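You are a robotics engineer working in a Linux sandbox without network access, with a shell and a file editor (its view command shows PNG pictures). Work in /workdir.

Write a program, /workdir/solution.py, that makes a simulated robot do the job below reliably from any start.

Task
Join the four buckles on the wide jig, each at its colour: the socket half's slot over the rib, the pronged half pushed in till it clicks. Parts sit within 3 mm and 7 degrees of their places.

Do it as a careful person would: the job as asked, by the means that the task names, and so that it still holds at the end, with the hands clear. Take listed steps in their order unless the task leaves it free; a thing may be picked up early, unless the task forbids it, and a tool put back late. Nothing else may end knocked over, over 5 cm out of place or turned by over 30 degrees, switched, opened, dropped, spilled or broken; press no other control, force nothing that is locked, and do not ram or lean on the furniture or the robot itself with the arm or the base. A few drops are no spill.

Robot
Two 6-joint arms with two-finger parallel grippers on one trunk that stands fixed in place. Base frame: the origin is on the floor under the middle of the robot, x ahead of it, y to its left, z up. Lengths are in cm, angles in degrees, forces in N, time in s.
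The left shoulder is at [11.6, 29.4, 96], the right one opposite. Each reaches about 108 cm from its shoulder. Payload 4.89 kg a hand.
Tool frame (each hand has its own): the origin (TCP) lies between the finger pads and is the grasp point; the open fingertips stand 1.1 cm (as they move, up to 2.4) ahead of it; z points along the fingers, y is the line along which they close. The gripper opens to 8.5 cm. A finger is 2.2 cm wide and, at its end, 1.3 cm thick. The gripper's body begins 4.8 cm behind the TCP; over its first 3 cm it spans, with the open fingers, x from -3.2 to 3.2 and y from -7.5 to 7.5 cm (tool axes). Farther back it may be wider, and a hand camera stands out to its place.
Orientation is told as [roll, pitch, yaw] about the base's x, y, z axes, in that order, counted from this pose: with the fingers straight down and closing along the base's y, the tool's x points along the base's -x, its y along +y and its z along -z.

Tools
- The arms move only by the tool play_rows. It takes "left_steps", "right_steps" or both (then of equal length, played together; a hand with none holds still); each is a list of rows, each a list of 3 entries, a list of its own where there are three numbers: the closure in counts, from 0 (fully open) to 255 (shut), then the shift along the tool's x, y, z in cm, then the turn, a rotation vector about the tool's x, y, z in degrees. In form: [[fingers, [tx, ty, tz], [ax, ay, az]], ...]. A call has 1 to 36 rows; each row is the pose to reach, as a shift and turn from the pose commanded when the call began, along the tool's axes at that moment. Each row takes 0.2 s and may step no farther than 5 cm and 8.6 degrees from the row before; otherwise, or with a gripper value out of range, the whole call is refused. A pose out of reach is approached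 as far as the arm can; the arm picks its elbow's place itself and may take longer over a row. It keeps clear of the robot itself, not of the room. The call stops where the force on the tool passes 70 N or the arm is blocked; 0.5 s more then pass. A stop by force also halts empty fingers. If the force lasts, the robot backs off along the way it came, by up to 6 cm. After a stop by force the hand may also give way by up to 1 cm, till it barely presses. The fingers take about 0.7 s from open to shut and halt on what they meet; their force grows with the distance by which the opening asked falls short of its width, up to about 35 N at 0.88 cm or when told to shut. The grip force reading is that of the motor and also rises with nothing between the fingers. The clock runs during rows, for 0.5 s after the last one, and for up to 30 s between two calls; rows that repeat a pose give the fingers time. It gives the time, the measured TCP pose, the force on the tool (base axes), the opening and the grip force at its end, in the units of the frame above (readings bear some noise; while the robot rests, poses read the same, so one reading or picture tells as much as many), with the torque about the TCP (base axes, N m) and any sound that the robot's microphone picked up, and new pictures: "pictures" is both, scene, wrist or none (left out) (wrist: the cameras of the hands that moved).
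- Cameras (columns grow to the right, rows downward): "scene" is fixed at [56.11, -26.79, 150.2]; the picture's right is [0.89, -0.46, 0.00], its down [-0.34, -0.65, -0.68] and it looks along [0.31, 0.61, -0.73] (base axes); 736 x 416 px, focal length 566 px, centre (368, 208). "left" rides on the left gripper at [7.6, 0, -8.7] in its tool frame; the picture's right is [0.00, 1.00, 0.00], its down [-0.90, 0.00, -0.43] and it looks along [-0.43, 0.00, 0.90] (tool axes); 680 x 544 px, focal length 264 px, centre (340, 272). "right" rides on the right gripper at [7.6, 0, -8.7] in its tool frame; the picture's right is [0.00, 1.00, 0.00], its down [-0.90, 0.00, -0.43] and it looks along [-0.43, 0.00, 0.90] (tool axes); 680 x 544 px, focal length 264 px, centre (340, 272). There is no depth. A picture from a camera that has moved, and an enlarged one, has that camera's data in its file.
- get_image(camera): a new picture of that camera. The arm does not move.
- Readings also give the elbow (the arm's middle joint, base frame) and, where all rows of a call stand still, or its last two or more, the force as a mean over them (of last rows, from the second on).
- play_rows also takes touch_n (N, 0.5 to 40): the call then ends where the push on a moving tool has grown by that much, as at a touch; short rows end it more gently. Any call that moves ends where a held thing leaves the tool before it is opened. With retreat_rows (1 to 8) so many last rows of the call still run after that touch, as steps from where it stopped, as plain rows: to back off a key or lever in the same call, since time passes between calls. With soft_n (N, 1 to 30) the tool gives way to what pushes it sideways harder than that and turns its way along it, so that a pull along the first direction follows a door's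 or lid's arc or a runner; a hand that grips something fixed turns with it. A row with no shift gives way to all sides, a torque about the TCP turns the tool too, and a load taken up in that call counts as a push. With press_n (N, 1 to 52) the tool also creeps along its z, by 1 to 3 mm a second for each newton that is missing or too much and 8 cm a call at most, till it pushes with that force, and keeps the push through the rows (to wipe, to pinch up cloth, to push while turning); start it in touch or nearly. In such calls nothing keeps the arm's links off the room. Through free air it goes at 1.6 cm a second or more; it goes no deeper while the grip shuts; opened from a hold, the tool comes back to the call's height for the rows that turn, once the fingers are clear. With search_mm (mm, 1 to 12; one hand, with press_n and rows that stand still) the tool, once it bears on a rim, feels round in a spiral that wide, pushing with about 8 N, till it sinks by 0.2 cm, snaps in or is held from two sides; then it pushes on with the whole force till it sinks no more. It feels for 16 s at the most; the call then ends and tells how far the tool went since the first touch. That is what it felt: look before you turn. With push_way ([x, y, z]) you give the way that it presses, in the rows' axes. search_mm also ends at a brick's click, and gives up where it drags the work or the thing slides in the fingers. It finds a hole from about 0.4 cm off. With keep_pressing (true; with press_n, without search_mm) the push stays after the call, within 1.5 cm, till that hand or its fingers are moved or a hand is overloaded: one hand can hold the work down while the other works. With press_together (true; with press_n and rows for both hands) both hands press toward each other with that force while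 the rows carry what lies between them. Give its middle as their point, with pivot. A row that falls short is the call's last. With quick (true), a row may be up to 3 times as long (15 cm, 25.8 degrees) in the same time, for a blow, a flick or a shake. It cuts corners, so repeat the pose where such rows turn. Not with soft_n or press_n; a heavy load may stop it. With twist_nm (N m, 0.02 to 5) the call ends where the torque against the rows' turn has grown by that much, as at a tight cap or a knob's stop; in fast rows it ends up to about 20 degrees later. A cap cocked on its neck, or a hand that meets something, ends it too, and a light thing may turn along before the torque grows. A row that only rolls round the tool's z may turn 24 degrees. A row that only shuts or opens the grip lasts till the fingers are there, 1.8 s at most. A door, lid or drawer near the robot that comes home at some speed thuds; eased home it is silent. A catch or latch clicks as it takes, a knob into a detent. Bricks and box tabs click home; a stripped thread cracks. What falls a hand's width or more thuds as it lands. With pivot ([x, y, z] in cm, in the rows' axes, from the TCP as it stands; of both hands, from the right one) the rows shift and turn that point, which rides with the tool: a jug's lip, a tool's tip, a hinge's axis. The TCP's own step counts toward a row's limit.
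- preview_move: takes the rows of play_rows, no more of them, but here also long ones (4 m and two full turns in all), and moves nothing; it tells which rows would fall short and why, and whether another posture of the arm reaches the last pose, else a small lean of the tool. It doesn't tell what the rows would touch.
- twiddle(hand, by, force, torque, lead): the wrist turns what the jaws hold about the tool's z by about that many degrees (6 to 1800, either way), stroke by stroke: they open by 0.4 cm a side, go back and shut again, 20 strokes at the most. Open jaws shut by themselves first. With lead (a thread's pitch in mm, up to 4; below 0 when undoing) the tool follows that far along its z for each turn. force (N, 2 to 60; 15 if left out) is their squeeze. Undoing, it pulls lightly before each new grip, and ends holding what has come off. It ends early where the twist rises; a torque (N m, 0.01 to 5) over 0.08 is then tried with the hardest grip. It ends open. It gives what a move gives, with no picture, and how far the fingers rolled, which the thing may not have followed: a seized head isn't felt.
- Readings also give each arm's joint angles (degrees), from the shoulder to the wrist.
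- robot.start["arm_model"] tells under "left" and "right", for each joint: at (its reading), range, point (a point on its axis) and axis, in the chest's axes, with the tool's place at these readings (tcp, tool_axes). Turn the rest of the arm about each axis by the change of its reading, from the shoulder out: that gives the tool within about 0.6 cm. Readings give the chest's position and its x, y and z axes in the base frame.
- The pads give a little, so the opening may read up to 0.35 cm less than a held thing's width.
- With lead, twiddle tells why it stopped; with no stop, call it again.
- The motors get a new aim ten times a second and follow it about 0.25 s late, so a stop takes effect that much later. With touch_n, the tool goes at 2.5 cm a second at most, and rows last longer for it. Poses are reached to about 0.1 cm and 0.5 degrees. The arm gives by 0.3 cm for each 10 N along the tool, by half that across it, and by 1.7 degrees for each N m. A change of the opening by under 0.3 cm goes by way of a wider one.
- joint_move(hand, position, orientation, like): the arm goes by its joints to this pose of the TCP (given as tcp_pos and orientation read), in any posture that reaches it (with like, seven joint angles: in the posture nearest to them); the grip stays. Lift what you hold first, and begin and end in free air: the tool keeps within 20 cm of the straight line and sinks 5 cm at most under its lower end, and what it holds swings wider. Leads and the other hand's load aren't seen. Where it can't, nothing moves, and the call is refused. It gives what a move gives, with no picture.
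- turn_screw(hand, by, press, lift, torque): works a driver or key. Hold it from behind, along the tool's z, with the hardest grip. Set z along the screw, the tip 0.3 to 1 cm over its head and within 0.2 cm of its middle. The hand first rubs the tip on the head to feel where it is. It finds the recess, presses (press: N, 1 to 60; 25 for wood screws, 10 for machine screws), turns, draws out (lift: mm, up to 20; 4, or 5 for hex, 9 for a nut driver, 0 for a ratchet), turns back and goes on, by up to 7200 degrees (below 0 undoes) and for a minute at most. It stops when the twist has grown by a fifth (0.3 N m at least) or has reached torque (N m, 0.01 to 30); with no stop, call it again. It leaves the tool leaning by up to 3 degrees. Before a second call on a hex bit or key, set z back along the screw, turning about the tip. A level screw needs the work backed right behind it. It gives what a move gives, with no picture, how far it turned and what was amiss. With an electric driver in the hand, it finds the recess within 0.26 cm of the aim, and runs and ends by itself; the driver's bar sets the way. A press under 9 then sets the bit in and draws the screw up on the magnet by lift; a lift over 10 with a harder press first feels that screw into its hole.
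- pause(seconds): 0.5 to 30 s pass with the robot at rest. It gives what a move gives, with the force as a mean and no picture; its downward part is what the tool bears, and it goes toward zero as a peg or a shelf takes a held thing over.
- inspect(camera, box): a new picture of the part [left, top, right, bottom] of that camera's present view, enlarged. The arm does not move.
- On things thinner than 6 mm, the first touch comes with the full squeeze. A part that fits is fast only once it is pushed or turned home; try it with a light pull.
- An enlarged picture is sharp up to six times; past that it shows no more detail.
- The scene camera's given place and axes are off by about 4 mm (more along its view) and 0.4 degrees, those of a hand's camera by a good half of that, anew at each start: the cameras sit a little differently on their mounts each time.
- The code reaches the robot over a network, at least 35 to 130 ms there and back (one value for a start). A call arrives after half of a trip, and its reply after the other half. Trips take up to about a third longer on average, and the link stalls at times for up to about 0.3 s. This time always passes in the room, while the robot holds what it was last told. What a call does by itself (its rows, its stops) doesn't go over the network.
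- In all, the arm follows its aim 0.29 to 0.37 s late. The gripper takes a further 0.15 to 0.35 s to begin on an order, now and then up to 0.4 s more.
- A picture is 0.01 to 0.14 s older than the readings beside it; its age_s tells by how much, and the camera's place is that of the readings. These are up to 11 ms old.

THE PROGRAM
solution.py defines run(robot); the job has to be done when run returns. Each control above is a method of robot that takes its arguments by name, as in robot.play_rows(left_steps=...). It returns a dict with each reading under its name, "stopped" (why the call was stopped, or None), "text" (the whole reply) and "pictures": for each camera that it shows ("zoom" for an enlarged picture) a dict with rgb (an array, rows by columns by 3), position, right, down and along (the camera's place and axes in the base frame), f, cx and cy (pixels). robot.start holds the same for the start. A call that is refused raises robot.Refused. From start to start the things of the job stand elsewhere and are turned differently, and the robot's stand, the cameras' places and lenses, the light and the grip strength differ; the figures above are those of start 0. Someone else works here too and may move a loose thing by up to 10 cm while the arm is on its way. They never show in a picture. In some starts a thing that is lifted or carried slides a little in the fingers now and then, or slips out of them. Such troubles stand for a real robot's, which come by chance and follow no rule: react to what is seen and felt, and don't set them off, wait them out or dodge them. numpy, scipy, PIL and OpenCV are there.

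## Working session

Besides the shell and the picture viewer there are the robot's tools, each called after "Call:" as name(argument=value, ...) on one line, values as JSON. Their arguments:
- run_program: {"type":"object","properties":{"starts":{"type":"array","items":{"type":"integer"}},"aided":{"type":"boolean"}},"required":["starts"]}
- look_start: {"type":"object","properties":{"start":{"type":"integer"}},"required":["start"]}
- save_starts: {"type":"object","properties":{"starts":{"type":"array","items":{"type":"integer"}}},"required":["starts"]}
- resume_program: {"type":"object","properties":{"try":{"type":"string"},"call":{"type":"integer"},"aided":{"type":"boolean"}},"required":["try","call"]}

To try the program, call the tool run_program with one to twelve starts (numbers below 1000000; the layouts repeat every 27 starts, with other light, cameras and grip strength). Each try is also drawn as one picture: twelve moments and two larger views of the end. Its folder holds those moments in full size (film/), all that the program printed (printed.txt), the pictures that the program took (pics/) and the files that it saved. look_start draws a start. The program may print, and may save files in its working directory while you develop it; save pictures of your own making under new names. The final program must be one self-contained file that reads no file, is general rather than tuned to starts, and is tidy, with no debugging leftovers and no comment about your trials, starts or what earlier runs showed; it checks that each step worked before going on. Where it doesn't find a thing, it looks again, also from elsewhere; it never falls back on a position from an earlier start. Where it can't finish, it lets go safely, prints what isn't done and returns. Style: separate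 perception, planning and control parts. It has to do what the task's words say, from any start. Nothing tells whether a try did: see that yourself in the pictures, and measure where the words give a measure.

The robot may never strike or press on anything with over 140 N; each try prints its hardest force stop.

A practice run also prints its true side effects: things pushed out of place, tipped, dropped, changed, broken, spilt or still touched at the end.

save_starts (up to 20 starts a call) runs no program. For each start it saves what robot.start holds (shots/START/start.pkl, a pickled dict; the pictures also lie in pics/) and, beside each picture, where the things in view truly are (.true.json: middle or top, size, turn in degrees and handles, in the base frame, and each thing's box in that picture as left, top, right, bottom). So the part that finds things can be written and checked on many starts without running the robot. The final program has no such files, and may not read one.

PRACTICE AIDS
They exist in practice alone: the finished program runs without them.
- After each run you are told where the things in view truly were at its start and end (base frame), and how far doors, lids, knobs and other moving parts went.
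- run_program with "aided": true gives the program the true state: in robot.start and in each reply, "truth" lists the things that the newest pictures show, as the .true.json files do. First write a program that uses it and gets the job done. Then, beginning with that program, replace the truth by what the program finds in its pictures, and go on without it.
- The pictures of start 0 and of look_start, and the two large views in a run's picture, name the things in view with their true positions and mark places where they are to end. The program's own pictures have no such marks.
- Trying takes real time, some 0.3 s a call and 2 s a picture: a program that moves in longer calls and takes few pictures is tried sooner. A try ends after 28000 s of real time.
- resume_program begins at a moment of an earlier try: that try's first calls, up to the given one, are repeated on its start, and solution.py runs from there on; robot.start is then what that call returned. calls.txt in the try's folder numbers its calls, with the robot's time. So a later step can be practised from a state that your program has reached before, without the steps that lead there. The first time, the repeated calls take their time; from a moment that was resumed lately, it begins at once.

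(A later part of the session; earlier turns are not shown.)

Call:
run_program(starts=[423,424,425,426,50001,50002,50003,50004,50005,50006,50007,50008])

```text
start 423: the program ran to its end; ended at 359 s after 185 calls; force stops 0; side effects: none; picture: runs/022_start423/film.png
truly, at the start (base frame, cm): buckle socket half middle [79.4, -32.0, 74.6], turned -124.0 degrees; buckle socket half middle [105.5, -20.1, 74.6], turned -125.0 degrees; buckle socket half middle [69.1, -41.3, 74.6], turned -131.0 degrees; buckle socket half middle [83.5, -24.1, 74.6], turned -115.0 degrees; buckle prong half middle [91.5, -19.5, 74.6], turned -132.0 degrees; buckle prong half middle [61.6, -34.4, 74.6], turned -122.0 degrees; buckle prong half middle [81.7, -11.8, 74.6], turned -121.0 degrees; buckle prong half middle [69.0, -25.2, 74.6], turned -120.0 degrees; large lock shell middle [55.6, -60.9, 76.4], turned -135.0 degrees; large lock plunger middle [49.3, -54.5, 76.1], turned -135.0 degrees; large lock shell middle [50.3, -66.2, 76.4], turned -135.0 degrees; large lock spring middle [47.1, -62.9, 75.7], turned -135.0 degrees; large lock plunger middle [44.0, -59.8, 76.1], turned -135.0 degrees; lock parts board middle [47.1, -62.9, 75.6], turned -135.0 degrees; large lock shell middle [45.0, -71.5, 76.4], turned -135.0 degrees; large lock spring middle [41.8, -68.2, 75.7], turned -135.0 degrees
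truly, at the end (base frame, cm): buckle socket half middle [100.9, -32.5, 75.6], turned -135.0 degrees; buckle socket half middle [95.9, -37.2, 75.6], turned -135.0 degrees; buckle socket half middle [90.7, -42.2, 75.6], turned -135.0 degrees; buckle socket half middle [85.1, -47.5, 75.6], turned -135.0 degrees; buckle prong half middle [99.2, -30.9, 75.6], turned -135.0 degrees; buckle prong half middle [94.3, -35.6, 75.6], turned -135.0 degrees; buckle prong half middle [89.0, -40.6, 75.6], turned -135.0 degrees; buckle prong half middle [83.5, -45.9, 75.6], turned -135.0 degrees; leaflet middle [109.4, -51.8, 87.3], turned -123.0 degrees
black socket half: it is no longer where it was seen
All four buckles are joined.

start 424: the program ran to its end; ended at 311 s after 181 calls; force stops 0; side effects: none; picture: runs/022_start424/film.png
truly, at the start (base frame, cm): buckle socket half middle [77.4, 22.5, 74.6], turned -96.0 degrees; buckle socket half middle [80.5, 48.0, 74.6], turned -72.0 degrees; buckle socket half middle [80.9, 6.6, 74.6], turned -123.0 degrees; buckle socket half middle [77.1, 34.5, 74.6], turned -83.0 degrees; buckle prong half middle [68.6, 32.0, 74.6], turned -81.0 degrees; buckle prong half middle [80.1, 15.8, 74.6], turned -111.0 degrees; buckle prong half middle [67.9, 39.7, 74.6], turned -62.0 degrees; buckle prong half middle [67.8, 24.7, 74.6], turned -103.0 degrees; large lock plunger middle [73.4, -13.7, 76.1], turned -90.0 degrees; large lock spring middle [77.8, -13.7, 75.7], turned -90.0 degrees; large lock plunger middle [73.4, -21.2, 76.1], turned -90.0 degrees; large lock shell middle [82.4, -13.7, 76.4], turned -90.0 degrees; lock parts board middle [77.8, -21.2, 75.6], turned -90.0 degrees; large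 lock plunger middle [73.4, -28.7, 76.1], turned -90.0 degrees
truly, at the end (base frame, cm): buckle socket half middle [94.3, 38.3, 75.6], turned -90.0 degrees; buckle socket half middle [94.2, 31.4, 75.6], turned -90.0 degrees; buckle socket half middle [94.0, 24.2, 75.6], turned -90.0 degrees; buckle socket half middle [93.8, 16.4, 75.6], turned -90.0 degrees; buckle prong half middle [92.0, 38.3, 75.6], turned -90.0 degrees; buckle prong half middle [91.9, 31.4, 75.6], turned -90.0 degrees; buckle prong half middle [91.7, 24.2, 75.6], turned -90.0 degrees; buckle prong half middle [91.5, 16.4, 75.6], turned -90.0 degrees; large lock plunger middle [73.4, -13.7, 76.1], turned -90.0 degrees; large lock plunger middle [73.4, -21.2, 76.1], turned -90.0 degrees; leaflet middle [114.3, 29.7, 87.3], turned -100.0 degrees
All four buckles are joined.

start 425: the program ran to its end; ended at 345 s after 199 calls; force stops 0; side effects: none; picture: runs/022_start425/film.png
truly, at the start (base frame, cm): buckle socket half middle [74.7, -39.1, 74.6], turned -164.0 degrees; buckle socket half middle [89.6, -16.6, 74.6], turned -161.0 degrees; buckle socket half middle [72.9, -51.2, 74.6], turned -154.0 degrees; buckle socket half middle [84.8, -25.0, 74.6], turned -105.0 degrees; buckle prong half middle [82.8, -11.4, 74.6], turned -157.0 degrees; buckle prong half middle [64.8, -32.7, 74.6], turned -154.0 degrees; buckle prong half middle [97.7, -10.9, 74.6], turned -146.0 degrees; buckle prong half middle [72.3, -25.8, 74.6], turned -136.0 degrees; large lock plunger middle [49.3, -54.5, 76.1], turned -135.0 degrees; large lock plunger middle [44.0, -59.8, 76.1], turned -135.0 degrees; large lock shell middle [55.6, -60.9, 76.4], turned -135.0 degrees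; large lock spring middle [47.1, -62.9, 75.7], turned -135.0 degrees; lock parts board middle [47.1, -62.9, 75.6], turned -135.0 degrees; large lock shell middle [50.3, -66.2, 76.4], turned -135.0 degrees; large lock plunger middle [38.7, -65.1, 76.1], turned -135.0 degrees; large lock spring middle [41.8, -68.2, 75.7], turned -135.0 degrees
truly, at the end (base frame, cm): buckle socket half middle [100.8, -32.5, 75.6], turned -135.0 degrees; buckle socket half middle [95.9, -37.2, 75.6], turned -135.0 degrees; buckle socket half middle [90.7, -42.2, 75.6], turned -135.0 degrees; buckle socket half middle [85.1, -47.6, 75.6], turned -135.0 degrees; buckle prong half middle [99.2, -30.9, 75.6], turned -135.0 degrees; buckle prong half middle [94.3, -35.6, 75.6], turned -135.0 degrees; buckle prong half middle [89.0, -40.6, 75.6], turned -135.0 degrees; buckle prong half middle [83.4, -45.9, 75.6], turned -135.0 degrees
All four buckles are joined.

start 426: the program ran to its end; ended at 317 s after 168 calls; force stops 0; side effects: none; picture: runs/022_start426/film.png
truly, at the start (base frame, cm): buckle socket half middle [71.7, -38.5, 74.6], turned -127.0 degrees; buckle socket half middle [95.0, -30.0, 74.6], turned -126.0 degrees; buckle socket half middle [67.7, -45.8, 74.6], turned -110.0 degrees; buckle socket half middle [76.3, -34.2, 74.6], turned -133.0 degrees; buckle prong half middle [86.7, -27.5, 74.6], turned -124.0 degrees; buckle prong half middle [53.1, -43.7, 74.6], turned -120.0 degrees; buckle prong half middle [77.5, -17.6, 74.6], turned -146.0 degrees; buckle prong half middle [65.0, -31.3, 74.6], turned -123.0 degrees; large lock plunger middle [42.2, -61.6, 76.1], turned -135.0 degrees; large lock plunger middle [36.9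, -66.9, 76.1], turned -135.0 degrees; large lock shell middle [48.6, -68.0, 76.4], turned -135.0 degrees; large lock spring middle [40.0, -70.0, 75.7], turned -135.0 degrees; lock parts board middle [40.0, -70.0, 75.6], turned -135.0 degrees; large lock shell middle [43.3, -73.3, 76.4], turned -135.0 degrees; large lock plunger middle [31.6, -72.2, 76.1], turned -135.0 degrees; large lock spring middle [34.7, -75.3, 75.7], turned -135.0 degrees
truly, at the end (base frame, cm): buckle socket half middle [93.7, -39.6, 75.6], turned -135.0 degrees; buckle socket half middle [88.8, -44.3, 75.6], turned -135.0 degrees; buckle socket half middle [83.6, -49.2, 75.6], turned -135.0 degrees; buckle socket half middle [78.0, -54.6, 75.6], turned -135.0 degrees; buckle prong half middle [92.1, -38.0, 75.6], turned -135.0 degrees; buckle prong half middle [87.2, -42.7, 75.6], turned -135.0 degrees; buckle prong half middle [82.0, -47.6, 75.6], turned -135.0 degrees; buckle prong half middle [76.4, -53.0, 75.6], turned -135.0 degrees
All four buckles are joined.

start 50001: the program ran to its end; ended at 423 s after 214 calls; force stops 0; side effects: none; picture: runs/022_start50001/film.png
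truly, at the start (base frame, cm): buckle socket half middle [79.4, -34.4, 74.6], turned -153.0 degrees; buckle socket half middle [103.1, -21.4, 74.6], turned -132.0 degrees; buckle socket half middle [71.4, -37.9, 74.6], turned -134.0 degrees; buckle socket half middle [87.2, -24.4, 74.6], turned -132.0 degrees; buckle prong half middle [88.0, -16.1, 74.6], turned -127.0 degrees; buckle prong half middle [64.9, -42.5, 74.6], turned -104.0 degrees; buckle prong half middle [91.6, -7.9, 74.6], turned -114.0 degrees; buckle prong half middle [74.5, -24.4, 74.6], turned -141.0 degrees; large lock plunger middle [49.3, -54.5, 76.1], turned -135.0 degrees; large lock shell middle [55.6, -60.9, 76.4], turned -135.0 degrees; large lock plunger middle [44.0, -59.8, 76.1], turned -135.0 degrees; large lock spring middle [47.1, -62.9, 75.7], turned -135.0 degrees; large lock shell middle [50.3, -66.2, 76.4], turned -135.0 degrees; lock parts board middle [47.1, -62.9, 75.6], turned -135.0 degrees; large lock plunger middle [38.7, -65.1, 76.1], turned -135.0 degrees; large lock spring middle [41.8, -68.2, 75.7], turned -135.0 degrees
truly, at the end (base frame, cm): buckle socket half middle [100.8, -32.5, 75.6], turned -135.0 degrees; buckle socket half middle [96.0, -37.2, 75.6], turned -135.0 degrees; buckle socket half middle [90.7, -42.1, 75.6], turned -135.0 degrees; buckle socket half middle [85.1, -47.5, 75.6], turned -135.0 degrees; buckle prong half middle [99.2, -30.9, 75.6], turned -135.0 degrees; buckle prong half middle [94.3, -35.6, 75.6], turned -135.0 degrees; buckle prong half middle [89.1, -40.5, 75.6], turned -135.0 degrees; buckle prong half middle [83.5, -45.9, 75.6], turned -135.0 degrees; leaflet middle [107.0, -53.2, 87.3], turned -124.0 degrees
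blue socket half: it is not between the fingers
red pronged half: it is not between the fingers
All four buckles are joined.

start 50002: the program ran to its end; ended at 338 s after 188 calls; force stops 0; side effects: none; picture: runs/022_start50002/film.png
truly, at the start (base frame, cm): buckle socket half middle [68.4, -38.2, 74.6], turned -131.0 degrees; buckle socket half middle [95.5, -28.8, 74.6], turned -100.0 degrees; buckle socket half middle [68.7, -57.1, 74.6], turned -119.0 degrees; buckle socket half middle [76.4, -31.2, 74.6], turned -119.0 degrees; buckle prong half middle [69.9, -25.9, 74.6], turned -169.0 degrees; buckle prong half middle [61.7, -48.5, 74.6], turned -136.0 degrees; buckle prong half middle [93.3, -19.7, 74.6], turned -143.0 degrees; buckle prong half middle [62.5, -31.6, 74.6], turned -147.0 degrees; large lock plunger middle [42.2, -61.6, 76.1], turned -135.0 degrees; large lock spring middle [45.3, -64.7, 75.7], turned -135.0 degrees; large lock shell middle [48.6, -68.0, 76.4], turned -135.0 degrees; large lock plunger middle [36.9, -66.9, 76.1], turned -135.0 degrees; large lock spring middle [40.0, -70.0, 75.7], turned -135.0 degrees; lock parts board middle [40.0, -70.0, 75.6], turned -135.0 degrees; large lock shell middle [43.3, -73.3, 76.4], turned -135.0 degrees; large lock plunger middle [31.6, -72.2, 76.1], turned -135.0 degrees
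truly, at the end (base frame, cm): buckle socket half middle [93.7, -39.6, 75.6], turned -135.0 degrees; buckle socket half middle [88.8, -44.3, 75.6], turned -135.0 degrees; buckle socket half middle [83.6, -49.3, 75.6], turned -135.0 degrees; buckle socket half middle [78.0, -54.6, 75.6], turned -135.0 degrees; buckle prong half middle [92.1, -38.0, 75.6], turned -135.0 degrees; buckle prong half middle [87.2, -42.7, 75.6], turned -135.0 degrees; buckle prong half middle [82.0, -47.6, 75.6], turned -135.0 degrees; buckle prong half middle [76.4, -53.0, 75.6], turned -135.0 degrees; leaflet middle [101.5, -56.5, 87.3], turned -144.0 degrees
All four buckles are joined.

start 50003: the program ran to its end; ended at 497 s after 271 calls; force stops 0; side effects: none; picture: runs/022_start50003/film.png
truly, at the start (base frame, cm): buckle socket half middle [72.7, -36.5, 74.6], turned -112.0 degrees; buckle socket half middle [96.9, -14.7, 74.6], turned -127.0 degrees; buckle socket half middle [74.1, -48.8, 74.6], turned -126.0 degrees; buckle socket half middle [83.7, -27.3, 74.6], turned -116.0 degrees; buckle prong half middle [90.3, -21.4, 74.6], turned -128.0 degrees; buckle prong half middle [61.0, -40.8, 74.6], turned -177.0 degrees; buckle prong half middle [90.5, -8.5, 74.6], turned -151.0 degrees; buckle prong half middle [72.5, -26.3, 74.6], turned -129.0 degrees; large lock shell middle [55.6, -60.9, 76.4], turned -135.0 degrees; large lock plunger middle [49.3, -54.5, 76.1], turned -135.0 degrees; large lock shell middle [50.3, -66.2, 76.4], turned -135.0 degrees; large lock plunger middle [44.0, -59.8, 76.1], turned -135.0 degrees; lock parts board middle [47.1, -62.9, 75.6], turned -135.0 degrees; large lock shell middle [45.0, -71.5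, 76.4], turned -135.0 degrees; large lock spring middle [41.8, -68.2, 75.7], turned -135.0 degrees; large lock plunger middle [38.7, -65.1, 76.1], turned -135.0 degrees
truly, at the end (base frame, cm): buckle socket half middle [100.8, -32.5, 75.6], turned -135.0 degrees; buckle socket half middle [96.0, -37.2, 75.6], turned -135.0 degrees; buckle socket half middle [90.7, -42.2, 75.6], turned -135.0 degrees; buckle socket half middle [85.1, -47.5, 75.6], turned -135.0 degrees; buckle prong half middle [99.2, -30.9, 75.6], turned -135.0 degrees; buckle prong half middle [94.4, -35.5, 75.6], turned -135.0 degrees; buckle prong half middle [89.1, -40.5, 75.6], turned -135.0 degrees; buckle prong half middle [83.5, -45.9, 75.6], turned -135.0 degrees; leaflet middle [109.3, -49.4, 87.3], turned -125.0 degrees
red socket half: it is not between the fingers
blue socket half: it is no longer where it was seen
black socket half: it is not between the fingers
orange socket half: it is not between the fingers
black pronged half: it is not between the fingers
All four buckles are joined.

start 50004: the program ran to its end; ended at 337 s after 188 calls; force stops 0; side effects: none; picture: runs/022_start50004/film.png
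truly, at the start (base frame, cm): buckle socket half middle [80.4, 24.4, 74.6], turned -75.0 degrees; buckle socket half middle [82.0, 44.1, 74.6], turned -74.0 degrees; buckle socket half middle [86.1, 5.3, 74.6], turned -53.0 degrees; buckle socket half middle [79.9, 32.8, 74.6], turned -113.0 degrees; buckle prong half middle [70.1, 30.8, 74.6], turned -87.0 degrees; buckle prong half middle [80.1, 16.1, 74.6], turned -108.0 degrees; buckle prong half middle [74.4, 51.4, 74.6], turned -85.0 degrees; buckle prong half middle [69.6, 22.8, 74.6], turned -106.0 degrees; large lock plunger middle [73.4, -13.7, 76.1], turned -90.0 degrees; large lock plunger middle [73.4, -21.2, 76.1], turned -90.0 degrees; large lock shell middle [82.4, -13.7, 76.4], turned -90.0 degrees; lock parts board middle [77.8, -21.2, 75.6], turned -90.0 degrees; large lock shell middle [82.4, -21.2, 76.4], turned -90.0 degrees; large lock plunger middle [73.4, -28.7, 76.1], turned -90.0 degrees
truly, at the end (base frame, cm): buckle socket half middle [94.3, 38.2, 75.6], turned -90.0 degrees; buckle socket half middle [94.1, 31.4, 75.6], turned -90.0 degrees; buckle socket half middle [93.9, 24.2, 75.6], turned -90.0 degrees; buckle socket half middle [93.8, 16.5, 75.6], turned -90.0 degrees; buckle prong half middle [92.0, 38.2, 75.6], turned -90.0 degrees; buckle prong half middle [91.9, 31.4, 75.6], turned -90.0 degrees; buckle prong half middle [91.6, 24.2, 75.6], turned -90.0 degrees; buckle prong half middle [91.5, 16.5, 75.6], turned -90.0 degrees; leaflet middle [109.4, 29.4, 87.3], turned -93.0 degrees; large lock plunger middle [73.4, -13.7, 76.1], turned -90.0 degrees; large lock plunger middle [73.4, -21.2, 76.1], turned -90.0 degrees; large lock plunger middle [73.4, -28.7, 76.1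], turned -90.0 degrees
All four buckles are joined.

start 50005: the program ran to its end; ended at 339 s after 179 calls; force stops 0; side effects: none; picture: runs/022_start50005/film.png
truly, at the start (base frame, cm): buckle socket half middle [78.2, -34.2, 74.6], turned -121.0 degrees; buckle socket half middle [101.5, -20.5, 74.6], turned -151.0 degrees; buckle socket half middle [72.7, -48.5, 74.6], turned -164.0 degrees; buckle socket half middle [87.1, -26.8, 74.6], turned -136.0 degrees; buckle prong half middle [78.8, -22.3, 74.6], turned -161.0 degrees; buckle prong half middle [61.5, -33.7, 74.6], turned -170.0 degrees; buckle prong half middle [89.5, -8.1, 74.6], turned -155.0 degrees; buckle prong half middle [67.6, -24.9, 74.6], turned -135.0 degrees; large lock plunger middle [49.3, -54.5, 76.1], turned -135.0 degrees; large lock shell middle [55.6, -60.9, 76.4], turned -135.0 degrees; large lock plunger middle [44.0, -59.8, 76.1], turned -135.0 degrees; large lock shell middle [50.3, -66.2, 76.4], turned -135.0 degrees; lock parts board middle [47.1, -62.9, 75.6], turned -135.0 degrees; large lock plunger middle [38.7, -65.1, 76.1], turned -135.0 degrees; large lock spring middle [41.8, -68.2, 75.7], turned -135.0 degrees; large lock shell middle [45.0, -71.5, 76.4], turned -135.0 degrees
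truly, at the end (base frame, cm): buckle socket half middle [100.9, -32.5, 75.6], turned -135.0 degrees; buckle socket half middle [96.0, -37.2, 75.6], turned -135.0 degrees; buckle socket half middle [90.7, -42.1, 75.6], turned -135.0 degrees; buckle socket half middle [85.0, -47.6, 75.6], turned -135.0 degrees; buckle prong half middle [99.2, -30.8, 75.6], turned -135.0 degrees; buckle prong half middle [94.3, -35.6, 75.6], turned -135.0 degrees; buckle prong half middle [89.1, -40.5, 75.6], turned -135.0 degrees; buckle prong half middle [83.4, -46.0, 75.6], turned -135.0 degrees
All four buckles are joined.

start 50006: the program ran to its end; ended at 477 s after 207 calls; force stops 0; side effects: none; picture: runs/022_start50006/film.png
truly, at the start (base frame, cm): buckle socket half middle [76.9, -32.9, 74.6], turned -129.0 degrees; buckle socket half middle [96.7, -25.0, 74.6], turned -121.0 degrees; buckle socket half middle [72.0, -56.6, 74.6], turned -103.0 degrees; buckle socket half middle [82.9, -27.5, 74.6], turned -135.0 degrees; buckle prong half middle [78.6, -21.5, 74.6], turned -128.0 degrees; buckle prong half middle [59.5, -36.2, 74.6], turned -174.0 degrees; buckle prong half middle [92.4, -13.9, 74.6], turned -106.0 degrees; buckle prong half middle [69.9, -27.9, 74.6], turned -167.0 degrees; large lock plunger middle [45.7, -58.1, 76.1], turned -135.0 degrees; large lock shell middle [52.1, -64.4, 76.4], turned -135.0 degrees; large lock plunger middle [40.4, -63.4, 76.1], turned -135.0 degrees; large lock shell middle [46.8, -69.7, 76.4], turned -135.0 degrees; large lock spring middle [43.6, -66.5, 75.7], turned -135.0 degrees; lock parts board middle [43.6, -66.5, 75.6], turned -135.0 degrees; large lock plunger middle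 [35.1, -68.7, 76.1], turned -135.0 degrees; large lock shell middle [41.5, -75.0, 76.4], turned -135.0 degrees
truly, at the end (base frame, cm): buckle socket half middle [97.3, -36.0, 75.6], turned -135.0 degrees; buckle socket half middle [92.4, -40.8, 75.6], turned -135.0 degrees; buckle socket half middle [87.2, -45.7, 75.6], turned -135.0 degrees; buckle socket half middle [81.5, -51.1, 75.6], turned -135.0 degrees; buckle prong half middle [95.7, -34.4, 75.6], turned -135.0 degrees; buckle prong half middle [90.8, -39.2, 75.6], turned -135.0 degrees; buckle prong half middle [85.6, -44.0, 75.6], turned -135.0 degrees; buckle prong half middle [79.9, -49.5, 75.6], turned -135.0 degrees; leaflet middle [99.5, -56.4, 87.3], turned -141.0 degrees
red socket half: it is not between the fingers
red socket half: the arm was stopped: stopped in row 9 (right hand): the held thing left the tool; the commanded pose is now the measured one
All four buckles are joined.

start 50007: the program ran to its end; ended at 338 s after 177 calls; force stops 0; side effects: none; picture: runs/022_start50007/film.png
truly, at the start (base frame, cm): buckle socket half middle [77.5, 22.2, 74.6], turned -90.0 degrees; buckle socket half middle [78.1, 47.6, 74.6], turned -57.0 degrees; buckle socket half middle [90.7, 4.5, 74.6], turned -99.0 degrees; buckle socket half middle [79.7, 34.3, 74.6], turned -83.0 degrees; buckle prong half middle [70.6, 33.4, 74.6], turned -96.0 degrees; buckle prong half middle [77.1, 8.7, 74.6], turned -119.0 degrees; buckle prong half middle [67.0, 41.2, 74.6], turned -80.0 degrees; buckle prong half middle [66.5, 24.4, 74.6], turned -95.0 degrees; large lock plunger middle [73.4, -13.7, 76.1], turned -90.0 degrees; large lock spring middle [77.8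, -13.7, 75.7], turned -90.0 degrees; large lock plunger middle [73.4, -21.2, 76.1], turned -90.0 degrees; large lock shell middle [82.4, -13.7, 76.4], turned -90.0 degrees; lock parts board middle [77.8, -21.2, 75.6], turned -90.0 degrees; large lock plunger middle [73.4, -28.7, 76.1], turned -90.0 degrees; large lock shell middle [82.4, -21.2, 76.4], turned -90.0 degrees; large lock shell middle [82.4, -28.7, 76.4], turned -90.0 degrees
truly, at the end (base frame, cm): buckle socket half middle [94.3, 38.2, 75.6], turned -90.0 degrees; buckle socket half middle [94.2, 31.4, 75.6], turned -90.0 degrees; buckle socket half middle [94.0, 24.2, 75.6], turned -90.0 degrees; buckle socket half middle [93.8, 16.5, 75.6], turned -90.0 degrees; buckle prong half middle [92.0, 38.2, 75.6], turned -90.0 degrees; buckle prong half middle [91.9, 31.4, 75.6], turned -90.0 degrees; buckle prong half middle [91.7, 24.2, 75.6], turned -90.0 degrees; buckle prong half middle [91.5, 16.5, 75.6], turned -90.0 degrees; large lock plunger middle [73.4, -13.7, 76.1], turned -90.0 degrees; large lock plunger middle [73.4, -21.2, 76.1], turned -90.0 degrees; large lock plunger middle [73.4, -28.7, 76.1], turned -90.0 degrees; lock parts board middle [77.8, -21.2, 75.6], turned -90.0 degrees; leaflet middle [113.6, 31.4, 87.3], turned -91.0 degrees
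red socket half: it is no longer where it was seen
All four buckles are joined.

start 50008: the program ran to its end; ended at 397 s after 212 calls; force stops 0; side effects: none; picture: runs/022_start50008/film.png
truly, at the start (base frame, cm): buckle socket half middle [80.2, -31.1, 74.6], turned -119.0 degrees; buckle socket half middle [91.9, -19.2, 74.6], turned -142.0 degrees; buckle socket half middle [70.1, -46.0, 74.6], turned -156.0 degrees; buckle socket half middle [83.3, -23.5, 74.6], turned -132.0 degrees; buckle prong half middle [76.7, -19.9, 74.6], turned -140.0 degrees; buckle prong half middle [61.0, -34.9, 74.6], turned -167.0 degrees; buckle prong half middle [98.1, -10.2, 74.6], turned -165.0 degrees; buckle prong half middle [71.3, -26.6, 74.6], turned -114.0 degrees; large lock plunger middle [49.3, -54.5, 76.1], turned -135.0 degrees; large lock shell middle [55.6, -60.9, 76.4], turned -135.0 degrees; large lock plunger middle [44.0, -59.8, 76.1], turned -135.0 degrees; large lock shell middle [50.3, -66.2, 76.4], turned -135.0 degrees; lock parts board middle [47.1, -62.9, 75.6], turned -135.0 degrees; large lock plunger middle [38.7, -65.1, 76.1], turned -135.0 degrees; large lock spring middle [41.8, -68.2, 75.7], turned -135.0 degrees; large lock shell middle [45.0, -71.5, 76.4], turned -135.0 degrees
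truly, at the end (base frame, cm): buckle socket half middle [100.9, -32.5, 75.6], turned -135.0 degrees; buckle socket half middle [95.9, -37.2, 75.6], turned -135.0 degrees; buckle socket half middle [90.7, -42.2, 75.6], turned -135.0 degrees; buckle socket half middle [85.1, -47.5, 75.6], turned -135.0 degrees; buckle prong half middle [99.2, -30.8, 75.6], turned -135.0 degrees; buckle prong half middle [94.3, -35.6, 75.6], turned -135.0 degrees; buckle prong half middle [89.1, -40.6, 75.6], turned -135.0 degrees; buckle prong half middle [83.5, -45.9, 75.6], turned -135.0 degrees; leaflet middle [106.3, -53.6, 87.3], turned -135.0 degrees
orange socket half: it is not between the fingers
All four buckles are joined.
```

```bash
cd /workdir && cat > dev/ends.py <<'P'
import glob,cv2,numpy as np,sys
cells=[]
for run in sorted(glob.glob(f'/workdir/runs/{sys.argv[1]}_*')):
    Z=sorted(glob.glob(run+'/pics/*_zoom.png'),key=lambda p:int(p.split('/')[-1].split('_')[0]))[-4:]
    row=np.hstack([cv2.resize(cv2.imread(z),(225,180),interpolation=cv2.INTER_AREA) for z in Z])
    row=(255*(row/255)**0.75).astype(np.uint8); cv2.putText(row,run.split('start')[1],(3,16),0,0.55,(0,255,255),2); cells.append(row)
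cv2.imwrite('/workdir/dev/ends_'+sys.argv[1]+'.png',np.vstack([np.hstack(cells[i:i+2]) for i in range(0,len(cells),2)]))
P
python3 dev/ends.py 022
```

```text
(no output)
```

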